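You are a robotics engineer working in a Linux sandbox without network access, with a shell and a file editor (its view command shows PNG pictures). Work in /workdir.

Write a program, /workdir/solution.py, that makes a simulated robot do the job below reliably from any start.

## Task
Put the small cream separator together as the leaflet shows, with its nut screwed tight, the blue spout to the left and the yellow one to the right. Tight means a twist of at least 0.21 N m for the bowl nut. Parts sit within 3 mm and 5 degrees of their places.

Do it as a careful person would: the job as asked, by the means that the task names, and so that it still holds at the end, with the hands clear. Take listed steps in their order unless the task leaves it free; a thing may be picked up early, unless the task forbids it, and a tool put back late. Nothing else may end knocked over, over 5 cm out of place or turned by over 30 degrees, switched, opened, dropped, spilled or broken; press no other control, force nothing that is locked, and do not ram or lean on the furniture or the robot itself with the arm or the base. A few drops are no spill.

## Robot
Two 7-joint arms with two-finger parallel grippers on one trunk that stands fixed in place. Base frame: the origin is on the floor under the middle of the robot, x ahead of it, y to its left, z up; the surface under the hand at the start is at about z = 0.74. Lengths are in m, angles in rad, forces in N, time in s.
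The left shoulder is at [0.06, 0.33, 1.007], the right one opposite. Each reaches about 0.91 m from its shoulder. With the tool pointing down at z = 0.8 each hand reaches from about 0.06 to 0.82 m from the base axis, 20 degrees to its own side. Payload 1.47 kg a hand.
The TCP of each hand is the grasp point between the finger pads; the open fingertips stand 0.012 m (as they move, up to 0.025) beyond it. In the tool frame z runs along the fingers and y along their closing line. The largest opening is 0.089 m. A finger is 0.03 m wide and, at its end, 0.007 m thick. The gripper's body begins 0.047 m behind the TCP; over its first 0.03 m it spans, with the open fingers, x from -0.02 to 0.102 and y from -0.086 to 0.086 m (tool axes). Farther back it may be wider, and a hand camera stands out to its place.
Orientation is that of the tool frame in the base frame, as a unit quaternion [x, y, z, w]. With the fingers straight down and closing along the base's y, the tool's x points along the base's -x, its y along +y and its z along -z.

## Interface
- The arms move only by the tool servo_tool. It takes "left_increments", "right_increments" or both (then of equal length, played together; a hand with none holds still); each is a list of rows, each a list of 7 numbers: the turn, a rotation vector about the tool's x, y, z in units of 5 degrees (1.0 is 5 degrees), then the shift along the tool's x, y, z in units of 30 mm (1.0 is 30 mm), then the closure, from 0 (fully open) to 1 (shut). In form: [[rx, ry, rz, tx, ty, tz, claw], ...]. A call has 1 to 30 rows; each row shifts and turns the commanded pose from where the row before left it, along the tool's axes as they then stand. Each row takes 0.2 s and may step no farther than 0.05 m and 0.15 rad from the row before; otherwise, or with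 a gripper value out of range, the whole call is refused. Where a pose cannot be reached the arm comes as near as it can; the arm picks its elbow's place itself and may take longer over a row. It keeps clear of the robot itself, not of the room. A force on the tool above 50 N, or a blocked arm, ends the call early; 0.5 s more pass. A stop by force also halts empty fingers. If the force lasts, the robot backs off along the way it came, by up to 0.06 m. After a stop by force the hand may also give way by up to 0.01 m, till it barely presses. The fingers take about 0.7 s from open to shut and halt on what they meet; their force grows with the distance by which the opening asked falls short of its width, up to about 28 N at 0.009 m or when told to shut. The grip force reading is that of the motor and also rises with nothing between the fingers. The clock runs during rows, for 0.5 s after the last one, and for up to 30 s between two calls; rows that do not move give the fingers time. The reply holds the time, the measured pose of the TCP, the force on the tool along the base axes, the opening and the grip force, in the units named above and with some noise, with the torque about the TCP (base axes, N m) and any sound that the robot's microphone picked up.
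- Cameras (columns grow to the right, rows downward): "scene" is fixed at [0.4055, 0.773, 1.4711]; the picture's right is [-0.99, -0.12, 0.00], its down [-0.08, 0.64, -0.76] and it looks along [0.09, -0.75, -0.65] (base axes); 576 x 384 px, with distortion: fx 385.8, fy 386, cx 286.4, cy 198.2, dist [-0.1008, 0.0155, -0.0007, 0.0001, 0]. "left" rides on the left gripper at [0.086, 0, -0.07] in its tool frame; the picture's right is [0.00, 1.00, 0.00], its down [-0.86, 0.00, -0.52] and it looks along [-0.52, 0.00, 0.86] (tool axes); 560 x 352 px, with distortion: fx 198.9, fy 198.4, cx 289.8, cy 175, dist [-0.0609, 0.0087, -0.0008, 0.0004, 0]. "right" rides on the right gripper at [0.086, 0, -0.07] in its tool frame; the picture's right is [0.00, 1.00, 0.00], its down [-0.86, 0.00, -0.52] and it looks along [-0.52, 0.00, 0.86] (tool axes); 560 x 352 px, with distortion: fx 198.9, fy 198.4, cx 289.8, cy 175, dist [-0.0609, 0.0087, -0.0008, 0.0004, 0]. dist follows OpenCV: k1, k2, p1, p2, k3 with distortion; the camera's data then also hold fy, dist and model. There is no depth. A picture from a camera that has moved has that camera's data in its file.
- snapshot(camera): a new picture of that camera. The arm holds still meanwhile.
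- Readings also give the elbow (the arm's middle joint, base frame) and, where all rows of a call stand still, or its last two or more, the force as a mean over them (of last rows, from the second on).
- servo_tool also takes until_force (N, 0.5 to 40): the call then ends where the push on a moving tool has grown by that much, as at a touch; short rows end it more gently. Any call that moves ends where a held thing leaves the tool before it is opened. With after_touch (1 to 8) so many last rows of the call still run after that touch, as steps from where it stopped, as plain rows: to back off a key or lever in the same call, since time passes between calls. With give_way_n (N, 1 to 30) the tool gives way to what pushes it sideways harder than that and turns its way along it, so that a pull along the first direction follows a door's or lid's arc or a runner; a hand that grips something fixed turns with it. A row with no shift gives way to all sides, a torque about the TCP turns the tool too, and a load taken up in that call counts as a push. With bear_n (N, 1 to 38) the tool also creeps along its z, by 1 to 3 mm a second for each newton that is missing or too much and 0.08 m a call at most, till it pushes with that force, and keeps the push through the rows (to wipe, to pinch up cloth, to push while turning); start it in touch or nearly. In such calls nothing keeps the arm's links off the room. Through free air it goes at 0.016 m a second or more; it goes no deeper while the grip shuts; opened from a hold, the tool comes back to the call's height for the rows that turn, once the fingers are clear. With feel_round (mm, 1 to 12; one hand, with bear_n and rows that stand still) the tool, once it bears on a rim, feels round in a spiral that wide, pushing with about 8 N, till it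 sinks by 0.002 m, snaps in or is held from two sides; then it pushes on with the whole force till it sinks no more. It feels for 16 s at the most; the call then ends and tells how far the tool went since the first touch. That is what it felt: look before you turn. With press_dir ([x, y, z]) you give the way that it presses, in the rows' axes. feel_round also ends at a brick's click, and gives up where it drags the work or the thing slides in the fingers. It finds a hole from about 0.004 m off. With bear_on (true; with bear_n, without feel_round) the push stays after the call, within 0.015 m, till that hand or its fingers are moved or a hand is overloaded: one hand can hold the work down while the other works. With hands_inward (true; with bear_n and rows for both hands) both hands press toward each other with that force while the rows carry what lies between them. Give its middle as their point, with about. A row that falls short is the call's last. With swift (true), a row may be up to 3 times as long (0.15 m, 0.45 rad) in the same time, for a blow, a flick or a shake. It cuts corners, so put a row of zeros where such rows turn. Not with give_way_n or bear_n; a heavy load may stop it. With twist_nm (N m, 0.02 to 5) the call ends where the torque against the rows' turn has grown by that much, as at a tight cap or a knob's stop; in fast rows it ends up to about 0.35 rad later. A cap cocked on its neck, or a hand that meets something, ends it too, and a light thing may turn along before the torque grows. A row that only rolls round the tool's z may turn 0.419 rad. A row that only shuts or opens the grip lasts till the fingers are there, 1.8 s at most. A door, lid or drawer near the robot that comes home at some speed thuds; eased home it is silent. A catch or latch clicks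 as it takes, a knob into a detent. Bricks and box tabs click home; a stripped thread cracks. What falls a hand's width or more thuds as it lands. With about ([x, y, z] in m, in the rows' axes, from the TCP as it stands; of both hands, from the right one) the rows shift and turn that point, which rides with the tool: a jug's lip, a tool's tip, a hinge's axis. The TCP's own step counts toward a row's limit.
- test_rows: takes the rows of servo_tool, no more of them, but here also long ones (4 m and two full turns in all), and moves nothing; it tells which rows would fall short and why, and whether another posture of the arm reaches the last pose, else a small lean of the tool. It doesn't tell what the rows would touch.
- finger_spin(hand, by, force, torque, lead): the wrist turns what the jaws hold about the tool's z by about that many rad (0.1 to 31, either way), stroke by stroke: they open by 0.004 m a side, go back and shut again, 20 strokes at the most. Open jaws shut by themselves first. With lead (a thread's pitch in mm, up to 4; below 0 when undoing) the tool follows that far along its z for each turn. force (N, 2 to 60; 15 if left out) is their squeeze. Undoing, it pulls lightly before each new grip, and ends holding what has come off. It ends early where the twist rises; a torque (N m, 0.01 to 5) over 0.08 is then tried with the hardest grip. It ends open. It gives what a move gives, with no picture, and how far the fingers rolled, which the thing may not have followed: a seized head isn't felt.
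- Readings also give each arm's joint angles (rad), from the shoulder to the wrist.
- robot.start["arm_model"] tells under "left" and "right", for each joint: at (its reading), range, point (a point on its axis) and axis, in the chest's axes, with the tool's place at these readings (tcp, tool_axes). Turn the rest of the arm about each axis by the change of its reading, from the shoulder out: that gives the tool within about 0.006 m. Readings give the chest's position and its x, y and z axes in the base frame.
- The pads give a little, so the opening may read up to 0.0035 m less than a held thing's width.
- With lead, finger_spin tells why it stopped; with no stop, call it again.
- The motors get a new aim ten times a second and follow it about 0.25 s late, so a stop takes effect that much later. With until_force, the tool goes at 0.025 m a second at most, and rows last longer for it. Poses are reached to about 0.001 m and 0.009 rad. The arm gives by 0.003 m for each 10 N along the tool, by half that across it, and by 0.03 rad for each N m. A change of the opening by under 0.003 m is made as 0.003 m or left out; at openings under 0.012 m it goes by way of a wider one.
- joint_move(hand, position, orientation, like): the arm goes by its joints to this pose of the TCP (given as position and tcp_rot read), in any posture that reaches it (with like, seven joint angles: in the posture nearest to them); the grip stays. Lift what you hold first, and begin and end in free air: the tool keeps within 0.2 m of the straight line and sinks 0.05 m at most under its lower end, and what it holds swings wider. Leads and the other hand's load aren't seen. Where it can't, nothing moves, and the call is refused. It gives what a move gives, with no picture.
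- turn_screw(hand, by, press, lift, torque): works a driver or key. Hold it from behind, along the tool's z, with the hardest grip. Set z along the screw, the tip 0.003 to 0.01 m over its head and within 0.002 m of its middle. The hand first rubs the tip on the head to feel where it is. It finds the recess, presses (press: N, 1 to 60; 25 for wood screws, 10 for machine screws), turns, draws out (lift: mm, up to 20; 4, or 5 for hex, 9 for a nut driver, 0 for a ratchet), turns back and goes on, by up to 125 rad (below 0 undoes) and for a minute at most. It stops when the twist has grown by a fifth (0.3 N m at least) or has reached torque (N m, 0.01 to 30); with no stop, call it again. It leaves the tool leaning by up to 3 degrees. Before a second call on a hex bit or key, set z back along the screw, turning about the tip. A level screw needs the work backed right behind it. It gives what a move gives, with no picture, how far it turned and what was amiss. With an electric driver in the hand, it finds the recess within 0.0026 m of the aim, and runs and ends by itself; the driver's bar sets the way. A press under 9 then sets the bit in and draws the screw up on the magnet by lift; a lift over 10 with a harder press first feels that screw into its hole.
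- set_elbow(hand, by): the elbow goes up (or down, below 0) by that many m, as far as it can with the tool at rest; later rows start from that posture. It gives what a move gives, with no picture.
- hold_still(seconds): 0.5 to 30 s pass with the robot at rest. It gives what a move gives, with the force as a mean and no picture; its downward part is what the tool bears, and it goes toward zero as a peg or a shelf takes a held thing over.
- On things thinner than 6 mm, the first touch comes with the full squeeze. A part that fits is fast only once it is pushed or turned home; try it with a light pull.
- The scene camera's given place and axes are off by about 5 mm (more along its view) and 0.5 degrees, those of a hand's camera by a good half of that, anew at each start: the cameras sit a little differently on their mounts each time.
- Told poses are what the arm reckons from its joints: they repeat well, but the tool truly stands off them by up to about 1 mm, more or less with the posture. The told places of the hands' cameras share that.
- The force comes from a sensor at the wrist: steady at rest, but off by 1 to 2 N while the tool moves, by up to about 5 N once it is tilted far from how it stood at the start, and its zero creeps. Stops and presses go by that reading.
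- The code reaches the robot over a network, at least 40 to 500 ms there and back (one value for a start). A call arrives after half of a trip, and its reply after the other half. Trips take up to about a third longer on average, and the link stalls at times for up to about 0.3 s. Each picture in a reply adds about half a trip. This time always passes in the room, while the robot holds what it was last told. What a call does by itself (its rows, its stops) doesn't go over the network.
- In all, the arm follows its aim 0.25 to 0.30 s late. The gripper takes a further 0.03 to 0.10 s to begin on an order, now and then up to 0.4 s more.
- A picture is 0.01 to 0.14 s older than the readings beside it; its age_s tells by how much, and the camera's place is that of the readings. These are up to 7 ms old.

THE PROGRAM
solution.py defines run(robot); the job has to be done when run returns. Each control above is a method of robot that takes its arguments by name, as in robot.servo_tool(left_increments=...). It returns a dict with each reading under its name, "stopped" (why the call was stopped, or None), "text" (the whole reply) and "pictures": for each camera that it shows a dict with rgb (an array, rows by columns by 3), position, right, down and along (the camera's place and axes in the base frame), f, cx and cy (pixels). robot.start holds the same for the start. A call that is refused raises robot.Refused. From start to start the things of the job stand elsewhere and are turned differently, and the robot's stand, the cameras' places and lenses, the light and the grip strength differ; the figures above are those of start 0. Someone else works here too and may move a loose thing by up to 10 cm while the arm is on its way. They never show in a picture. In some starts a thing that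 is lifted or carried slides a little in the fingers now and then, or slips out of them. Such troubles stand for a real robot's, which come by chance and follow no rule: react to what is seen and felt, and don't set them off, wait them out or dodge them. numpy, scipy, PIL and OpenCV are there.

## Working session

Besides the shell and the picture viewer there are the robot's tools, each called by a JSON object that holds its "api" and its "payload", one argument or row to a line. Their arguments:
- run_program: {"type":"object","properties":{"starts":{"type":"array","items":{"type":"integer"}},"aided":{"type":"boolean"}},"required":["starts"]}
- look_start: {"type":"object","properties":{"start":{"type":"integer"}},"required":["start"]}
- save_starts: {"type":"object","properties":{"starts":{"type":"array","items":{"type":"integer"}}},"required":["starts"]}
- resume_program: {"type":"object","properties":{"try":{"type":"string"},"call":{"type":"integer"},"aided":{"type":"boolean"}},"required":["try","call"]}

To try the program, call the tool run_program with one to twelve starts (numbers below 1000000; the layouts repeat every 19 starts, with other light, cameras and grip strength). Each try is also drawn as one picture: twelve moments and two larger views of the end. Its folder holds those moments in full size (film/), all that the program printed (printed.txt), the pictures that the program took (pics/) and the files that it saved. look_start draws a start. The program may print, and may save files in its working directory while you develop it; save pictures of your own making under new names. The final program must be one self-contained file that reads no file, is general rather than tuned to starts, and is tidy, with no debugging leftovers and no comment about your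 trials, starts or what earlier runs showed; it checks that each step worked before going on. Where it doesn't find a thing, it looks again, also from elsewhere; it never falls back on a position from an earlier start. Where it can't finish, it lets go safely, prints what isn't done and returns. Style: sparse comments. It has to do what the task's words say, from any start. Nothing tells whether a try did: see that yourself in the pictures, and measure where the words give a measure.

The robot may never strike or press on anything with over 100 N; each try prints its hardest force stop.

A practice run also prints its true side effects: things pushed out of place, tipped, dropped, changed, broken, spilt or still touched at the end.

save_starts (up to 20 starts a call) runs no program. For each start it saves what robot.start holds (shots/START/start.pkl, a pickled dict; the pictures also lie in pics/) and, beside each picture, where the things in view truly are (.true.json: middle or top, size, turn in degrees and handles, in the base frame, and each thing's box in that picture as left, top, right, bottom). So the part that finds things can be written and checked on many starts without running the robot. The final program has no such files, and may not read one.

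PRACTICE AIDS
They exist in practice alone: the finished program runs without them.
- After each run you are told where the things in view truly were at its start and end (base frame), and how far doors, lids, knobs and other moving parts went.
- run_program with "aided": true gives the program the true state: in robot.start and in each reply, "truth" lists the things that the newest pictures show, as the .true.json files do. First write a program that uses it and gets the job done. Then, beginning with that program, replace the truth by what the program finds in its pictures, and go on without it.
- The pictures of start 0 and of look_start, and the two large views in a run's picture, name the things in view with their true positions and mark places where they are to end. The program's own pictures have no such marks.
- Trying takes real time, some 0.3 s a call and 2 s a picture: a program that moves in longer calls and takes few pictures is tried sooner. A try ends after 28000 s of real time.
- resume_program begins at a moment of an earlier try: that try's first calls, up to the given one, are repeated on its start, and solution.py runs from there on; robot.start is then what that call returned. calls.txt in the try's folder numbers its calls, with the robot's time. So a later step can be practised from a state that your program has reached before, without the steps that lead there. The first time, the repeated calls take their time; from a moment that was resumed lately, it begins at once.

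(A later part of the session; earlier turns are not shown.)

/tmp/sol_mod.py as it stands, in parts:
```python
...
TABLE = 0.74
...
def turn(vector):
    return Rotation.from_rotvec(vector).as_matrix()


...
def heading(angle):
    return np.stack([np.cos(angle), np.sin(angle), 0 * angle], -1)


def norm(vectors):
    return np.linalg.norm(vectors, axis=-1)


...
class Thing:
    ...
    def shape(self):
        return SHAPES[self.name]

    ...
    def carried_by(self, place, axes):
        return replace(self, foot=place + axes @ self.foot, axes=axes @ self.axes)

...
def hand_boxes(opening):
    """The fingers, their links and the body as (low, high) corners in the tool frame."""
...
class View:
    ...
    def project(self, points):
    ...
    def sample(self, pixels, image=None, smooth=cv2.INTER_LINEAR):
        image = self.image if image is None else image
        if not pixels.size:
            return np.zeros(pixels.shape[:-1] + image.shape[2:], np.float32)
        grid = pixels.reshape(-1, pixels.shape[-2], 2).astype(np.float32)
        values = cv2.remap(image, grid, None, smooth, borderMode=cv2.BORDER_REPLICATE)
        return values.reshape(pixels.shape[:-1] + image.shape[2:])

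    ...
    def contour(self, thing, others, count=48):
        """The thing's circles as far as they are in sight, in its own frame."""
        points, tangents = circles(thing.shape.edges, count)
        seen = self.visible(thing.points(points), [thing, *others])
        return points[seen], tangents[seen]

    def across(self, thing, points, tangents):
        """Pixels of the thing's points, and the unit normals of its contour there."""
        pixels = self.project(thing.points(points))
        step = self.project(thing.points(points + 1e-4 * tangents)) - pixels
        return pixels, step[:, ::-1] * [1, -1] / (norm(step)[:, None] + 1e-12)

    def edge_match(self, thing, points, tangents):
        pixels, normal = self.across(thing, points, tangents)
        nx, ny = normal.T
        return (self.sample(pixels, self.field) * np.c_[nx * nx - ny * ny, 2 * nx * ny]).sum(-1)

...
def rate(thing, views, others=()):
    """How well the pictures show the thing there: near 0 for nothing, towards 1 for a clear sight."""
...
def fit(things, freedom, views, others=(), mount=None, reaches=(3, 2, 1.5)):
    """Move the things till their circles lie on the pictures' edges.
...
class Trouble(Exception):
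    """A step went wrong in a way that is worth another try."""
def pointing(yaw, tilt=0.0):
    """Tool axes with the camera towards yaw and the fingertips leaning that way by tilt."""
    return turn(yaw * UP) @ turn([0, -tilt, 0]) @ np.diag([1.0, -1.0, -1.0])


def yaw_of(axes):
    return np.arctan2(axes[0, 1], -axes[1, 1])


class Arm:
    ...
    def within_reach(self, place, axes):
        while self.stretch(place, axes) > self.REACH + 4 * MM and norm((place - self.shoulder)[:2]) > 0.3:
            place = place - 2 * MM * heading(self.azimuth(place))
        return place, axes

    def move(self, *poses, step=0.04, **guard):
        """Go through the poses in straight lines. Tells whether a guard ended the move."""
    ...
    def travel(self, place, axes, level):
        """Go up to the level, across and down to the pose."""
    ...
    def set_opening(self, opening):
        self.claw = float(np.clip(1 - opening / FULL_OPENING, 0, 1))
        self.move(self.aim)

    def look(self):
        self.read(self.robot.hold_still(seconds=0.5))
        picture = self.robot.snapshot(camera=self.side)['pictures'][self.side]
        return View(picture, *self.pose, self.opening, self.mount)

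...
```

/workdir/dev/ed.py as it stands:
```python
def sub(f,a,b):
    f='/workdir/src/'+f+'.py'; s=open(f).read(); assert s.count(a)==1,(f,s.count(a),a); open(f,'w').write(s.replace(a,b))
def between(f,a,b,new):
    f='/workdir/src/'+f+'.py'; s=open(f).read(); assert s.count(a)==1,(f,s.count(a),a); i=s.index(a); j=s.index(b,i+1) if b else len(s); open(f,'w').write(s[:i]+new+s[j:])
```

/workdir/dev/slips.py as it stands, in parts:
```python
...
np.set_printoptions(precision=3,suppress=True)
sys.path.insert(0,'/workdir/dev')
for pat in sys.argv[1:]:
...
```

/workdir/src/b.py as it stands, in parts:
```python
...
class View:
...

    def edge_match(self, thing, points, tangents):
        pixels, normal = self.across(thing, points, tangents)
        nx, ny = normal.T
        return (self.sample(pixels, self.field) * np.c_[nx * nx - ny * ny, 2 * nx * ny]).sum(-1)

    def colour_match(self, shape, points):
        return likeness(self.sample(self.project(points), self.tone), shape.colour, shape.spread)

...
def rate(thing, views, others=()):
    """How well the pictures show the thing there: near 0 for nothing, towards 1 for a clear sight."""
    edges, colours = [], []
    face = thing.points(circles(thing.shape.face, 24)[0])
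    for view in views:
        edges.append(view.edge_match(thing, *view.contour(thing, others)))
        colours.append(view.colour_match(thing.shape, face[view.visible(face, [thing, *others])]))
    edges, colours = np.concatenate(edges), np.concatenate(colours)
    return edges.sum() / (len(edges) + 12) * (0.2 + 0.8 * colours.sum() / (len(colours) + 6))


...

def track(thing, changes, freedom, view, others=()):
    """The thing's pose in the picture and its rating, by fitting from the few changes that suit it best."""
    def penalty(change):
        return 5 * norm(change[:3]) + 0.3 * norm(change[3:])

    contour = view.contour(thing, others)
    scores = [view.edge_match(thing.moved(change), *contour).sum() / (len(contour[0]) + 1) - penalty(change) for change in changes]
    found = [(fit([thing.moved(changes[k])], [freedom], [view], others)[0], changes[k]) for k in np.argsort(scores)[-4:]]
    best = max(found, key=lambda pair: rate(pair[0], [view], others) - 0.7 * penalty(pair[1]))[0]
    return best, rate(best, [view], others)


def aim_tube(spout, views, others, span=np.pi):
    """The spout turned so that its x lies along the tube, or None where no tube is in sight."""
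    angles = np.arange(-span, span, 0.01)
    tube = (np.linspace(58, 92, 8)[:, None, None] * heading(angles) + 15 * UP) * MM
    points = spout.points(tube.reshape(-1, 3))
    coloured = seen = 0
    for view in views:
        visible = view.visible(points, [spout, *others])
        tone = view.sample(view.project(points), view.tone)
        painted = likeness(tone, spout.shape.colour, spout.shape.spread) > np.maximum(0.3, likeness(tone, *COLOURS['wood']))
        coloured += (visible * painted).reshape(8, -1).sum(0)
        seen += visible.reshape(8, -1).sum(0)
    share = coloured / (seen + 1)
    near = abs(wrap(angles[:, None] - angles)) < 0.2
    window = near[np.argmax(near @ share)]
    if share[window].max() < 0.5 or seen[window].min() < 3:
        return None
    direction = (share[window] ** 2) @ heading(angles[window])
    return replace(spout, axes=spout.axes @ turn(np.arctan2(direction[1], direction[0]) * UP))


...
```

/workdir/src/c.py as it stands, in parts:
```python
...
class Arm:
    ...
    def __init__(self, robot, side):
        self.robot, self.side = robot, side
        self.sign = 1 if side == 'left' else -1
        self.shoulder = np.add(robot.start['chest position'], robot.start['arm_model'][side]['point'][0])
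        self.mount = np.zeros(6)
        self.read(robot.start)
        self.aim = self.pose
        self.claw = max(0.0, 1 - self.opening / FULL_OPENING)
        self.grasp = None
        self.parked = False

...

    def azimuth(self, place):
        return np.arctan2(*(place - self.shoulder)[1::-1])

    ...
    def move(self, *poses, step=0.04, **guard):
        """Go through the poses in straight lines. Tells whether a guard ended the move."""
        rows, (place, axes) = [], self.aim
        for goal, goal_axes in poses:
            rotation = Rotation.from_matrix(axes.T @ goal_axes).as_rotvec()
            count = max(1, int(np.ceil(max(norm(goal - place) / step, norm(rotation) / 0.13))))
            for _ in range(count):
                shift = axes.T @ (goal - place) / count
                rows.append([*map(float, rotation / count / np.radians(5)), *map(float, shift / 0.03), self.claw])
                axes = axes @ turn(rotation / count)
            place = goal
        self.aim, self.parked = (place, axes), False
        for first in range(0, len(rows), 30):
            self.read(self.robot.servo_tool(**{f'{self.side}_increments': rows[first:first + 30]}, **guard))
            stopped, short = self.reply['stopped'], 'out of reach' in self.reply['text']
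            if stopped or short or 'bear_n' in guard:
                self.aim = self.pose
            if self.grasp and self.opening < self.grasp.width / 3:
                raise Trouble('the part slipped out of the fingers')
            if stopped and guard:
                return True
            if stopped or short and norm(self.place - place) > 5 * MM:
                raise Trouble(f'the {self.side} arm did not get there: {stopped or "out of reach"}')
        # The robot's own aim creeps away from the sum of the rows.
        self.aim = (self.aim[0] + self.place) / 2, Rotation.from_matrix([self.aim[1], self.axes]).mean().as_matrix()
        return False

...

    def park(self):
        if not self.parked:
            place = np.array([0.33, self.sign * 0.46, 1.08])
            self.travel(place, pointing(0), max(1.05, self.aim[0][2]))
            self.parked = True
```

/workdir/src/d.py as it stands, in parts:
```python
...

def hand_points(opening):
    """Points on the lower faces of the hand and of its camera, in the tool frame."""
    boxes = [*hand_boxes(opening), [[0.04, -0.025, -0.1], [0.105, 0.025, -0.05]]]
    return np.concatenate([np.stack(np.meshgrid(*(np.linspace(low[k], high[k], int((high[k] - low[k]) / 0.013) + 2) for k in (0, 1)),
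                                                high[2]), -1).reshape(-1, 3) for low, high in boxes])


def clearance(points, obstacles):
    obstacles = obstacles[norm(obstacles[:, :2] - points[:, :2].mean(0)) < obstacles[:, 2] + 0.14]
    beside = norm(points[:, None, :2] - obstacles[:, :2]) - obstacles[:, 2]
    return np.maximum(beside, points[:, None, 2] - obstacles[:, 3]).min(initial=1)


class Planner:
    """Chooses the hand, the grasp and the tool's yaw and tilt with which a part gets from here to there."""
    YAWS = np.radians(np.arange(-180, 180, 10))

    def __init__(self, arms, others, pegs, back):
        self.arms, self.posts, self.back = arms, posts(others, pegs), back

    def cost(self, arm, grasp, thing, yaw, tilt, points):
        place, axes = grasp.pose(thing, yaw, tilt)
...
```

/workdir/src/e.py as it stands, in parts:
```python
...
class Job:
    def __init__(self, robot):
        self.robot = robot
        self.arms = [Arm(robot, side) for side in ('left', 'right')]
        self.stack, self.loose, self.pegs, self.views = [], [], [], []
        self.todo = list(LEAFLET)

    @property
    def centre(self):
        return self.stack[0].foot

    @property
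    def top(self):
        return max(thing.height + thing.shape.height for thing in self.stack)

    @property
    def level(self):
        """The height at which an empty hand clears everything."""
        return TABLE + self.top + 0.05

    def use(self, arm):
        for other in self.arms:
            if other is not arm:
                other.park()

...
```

View /workdir/v/a.png

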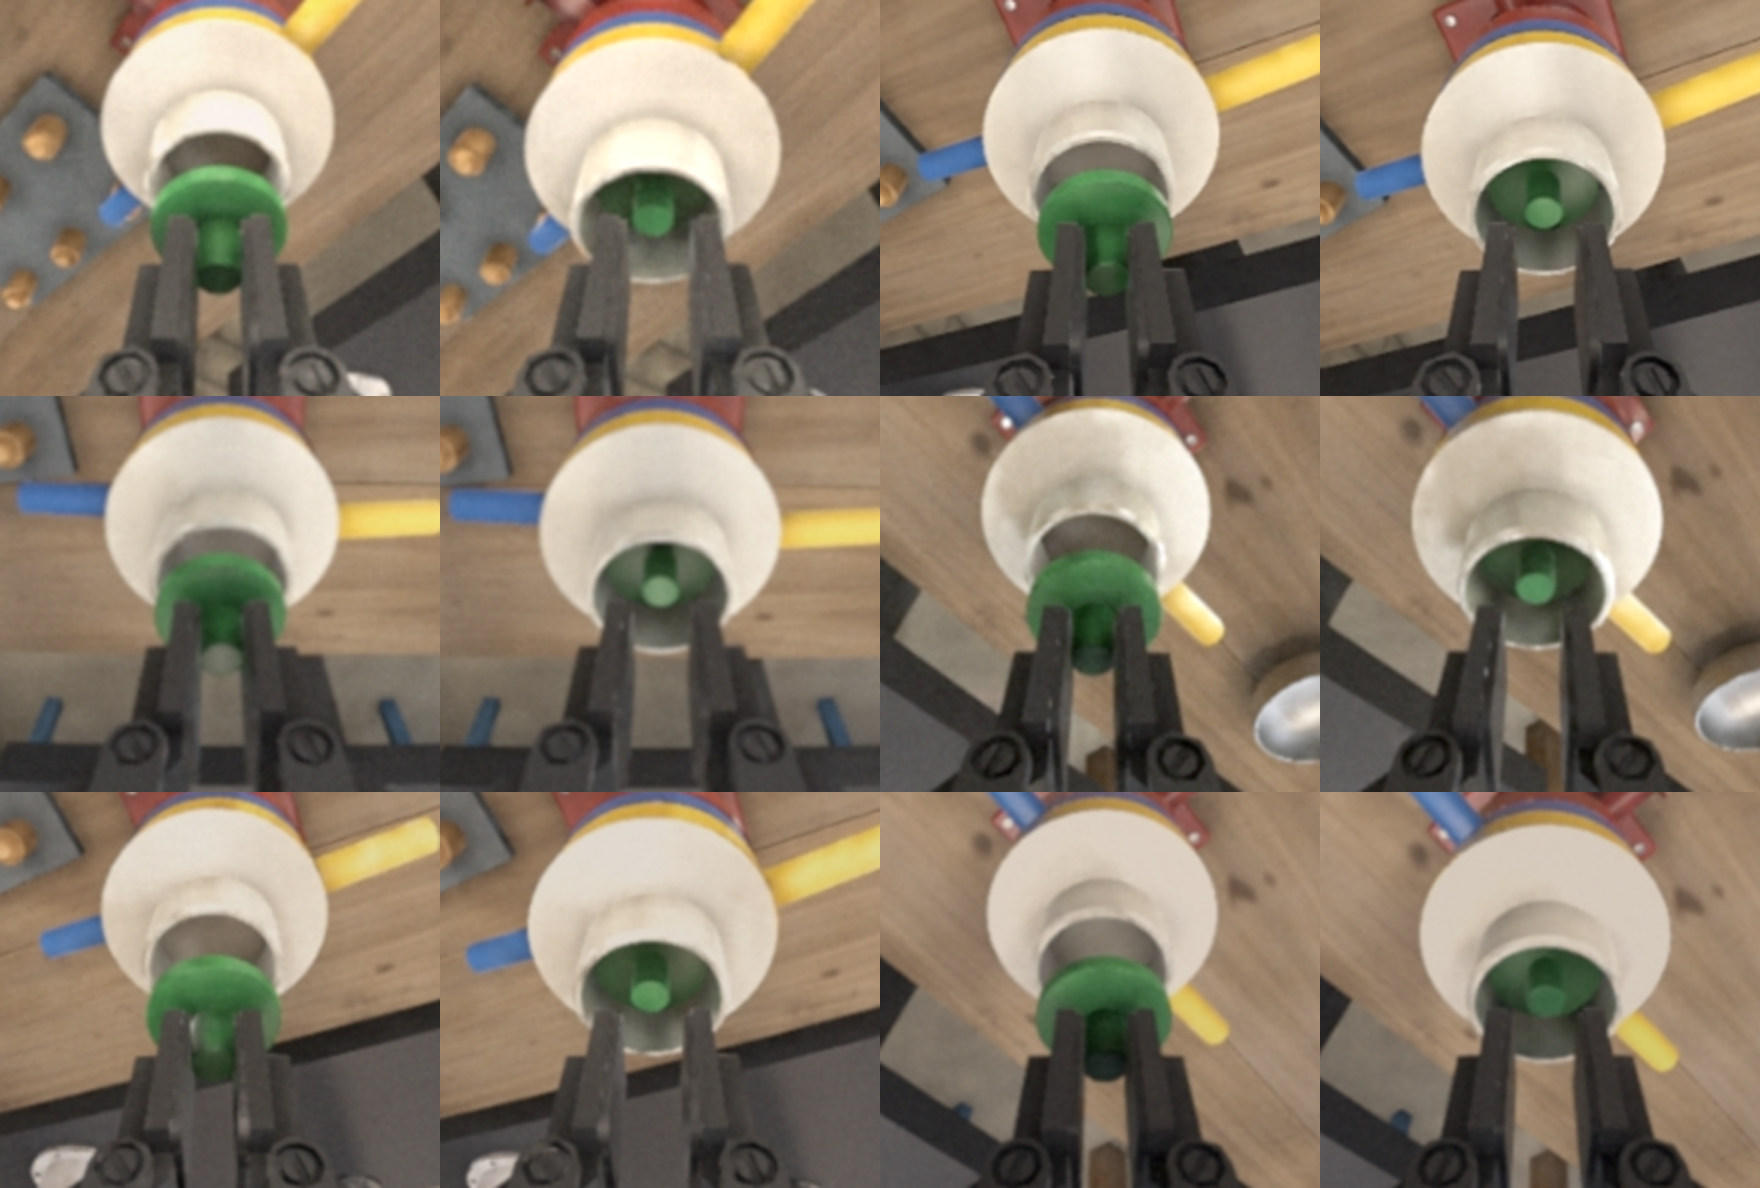

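```bash
cd /workdir && cp -r src src_bak1 && cat > /tmp/edit1.py <<'E'
import sys; sys.path.insert(0,'/workdir/dev')
from ed import *
# ---- b: batched scoring, several views
between('b','    def edge_match(self','    def colour_match','''    def edge_match(self, thing, others, changes=np.zeros((1, 6))):
        """For each small change of the thing's pose, how well each point of its contour lies on an edge."""
        points, tangents = self.contour(thing, others)
        nx, ny = self.across(thing, points, tangents)[1].T
        moved = thing.foot + changes[:, None, :3] + points @ (turn(changes[:, 3:]) @ thing.axes).transpose(0, 2, 1)
        return (self.sample(self.project(moved), self.field) * np.c_[nx * nx - ny * ny, 2 * nx * ny]).sum(-1)

''')
sub('b','edges.append(view.edge_match(thing, *view.contour(thing, others)))','edges.append(view.edge_match(thing, others)[0])')
between('b','def track(','def aim_tube','''def lattice(*axes):
    """All sums of one multiple of each direction, given as (direction, multiples)."""
    directions, multiples = zip(*axes)
    return np.stack(np.meshgrid(*multiples), -1).reshape(-1, len(axes)) @ np.array(directions)


def track(thing, changes, freedom, views, others=()):
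    """The thing's pose in the pictures and its rating, by fitting from the few changes that suit it best."""
    penalty = 5 * norm(changes[:, :3]) + 0.3 * norm(changes[:, 3:])
    matches = np.hstack([view.edge_match(thing, others, changes) for view in views])
    best = np.argsort(matches.sum(1) / (matches.shape[1] + 1) - penalty)[-4:]
    found = [fit([thing.moved(change)], [freedom], views, others)[0] for change in changes[best]]
    ratings = np.array([rate(seen, views, others) for seen in found])
    k = np.argmax(ratings - 0.7 * penalty[best])
    return found[k], ratings[k]


''')
# ---- c
sub('c',"        self.grasp = None\n        self.parked","        self.grasp = self.held = None\n        self.parked")
sub('c','''                raise Trouble('the part slipped out of the fingers')''','''                self.grasp = None
                raise Trouble(f'the {self.held.name} slipped out of the fingers')''')
sub('c','''    def park(self):''','''    def look_twice(self):
        """Pictures from here and from farther back, which together tell heights."""
        first, (place, axes) = self.look(), self.aim
        self.move(self.within_reach(place - 0.06 * heading(yaw_of(axes)), axes))
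        return [first, self.look()]

    def let_go(self):
        grasp, self.grasp = self.grasp, None
        self.set_opening(self.opening + grasp.release)

    def park(self):''')
sub('c','''        place = np.array([0.33, self.sign * 0.46, 1.08])
            self.travel(place, pointing(0), max(1.05, self.aim[0][2]))''','''        place = np.array([0.33, self.sign * 0.46, 1.08])
            self.travel(place, pointing(0), max(1.06, self.aim[0][2]))''')
sub('c','''    def azimuth(self, place):''','''    @property
    def load(self):
        return self.held.carried_by(*self.pose)

    def holding(self, thing):
        """The tool's pose at which the held part stands as the thing does."""
        axes = thing.axes @ self.held.axes.T
        return thing.foot - axes @ self.held.foot, axes

    def azimuth(self, place):''')
# ---- d
between('d','def hand_points','class Planner','''def hand_points(opening):
    """Points on the lower faces of the fingers, the hand, its camera, the box on its back and the wrist."""
    boxes = [*hand_boxes(opening), [[0.04, -0.025, -0.1], [0.105, 0.025, -0.05]], [[-0.06, -0.03, -0.13], [-0.03, 0.03, -0.083]]]
    faces = [(low, high, 0.013) for low, high in boxes] + [([-0.13, -0.08], [0.045, 0.08, -0.195], 0.03)]
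    return np.concatenate([np.stack(np.meshgrid(*(np.linspace(low[k], high[k], int((high[k] - low[k]) / step) + 2) for k in (0, 1)),
                                                high[2]), -1).reshape(-1, 3) for low, high, step in faces])


def clearance(points, obstacles):
    obstacles = obstacles[norm(obstacles[:, :2] - points[:, :2].mean(0)) < obstacles[:, 2] + 1.5 * (obstacles[:, 3] - TABLE) + 0.1]
    beside = norm(points[:, None, :2] - obstacles[:, :2]) - obstacles[:, 2]
    return np.maximum(beside, points[:, None, 2] - obstacles[:, 3]).min(initial=1)


''')
E
python /tmp/edit1.py && grep -n "def cost" -A18 src/d.py | head -5
```

```text
95:    def cost(self, arm, grasp, thing, yaw, tilt, points):
96-        place, axes = grasp.pose(thing, yaw, tilt)
97-        seated = thing.height > 0.06
98-        headroom = 0.045 + max(0, 0.14 - thing.height) if seated else 0.075
99-        stretch = max(arm.stretch(place, axes), arm.stretch(place + headroom * UP, axes))
```

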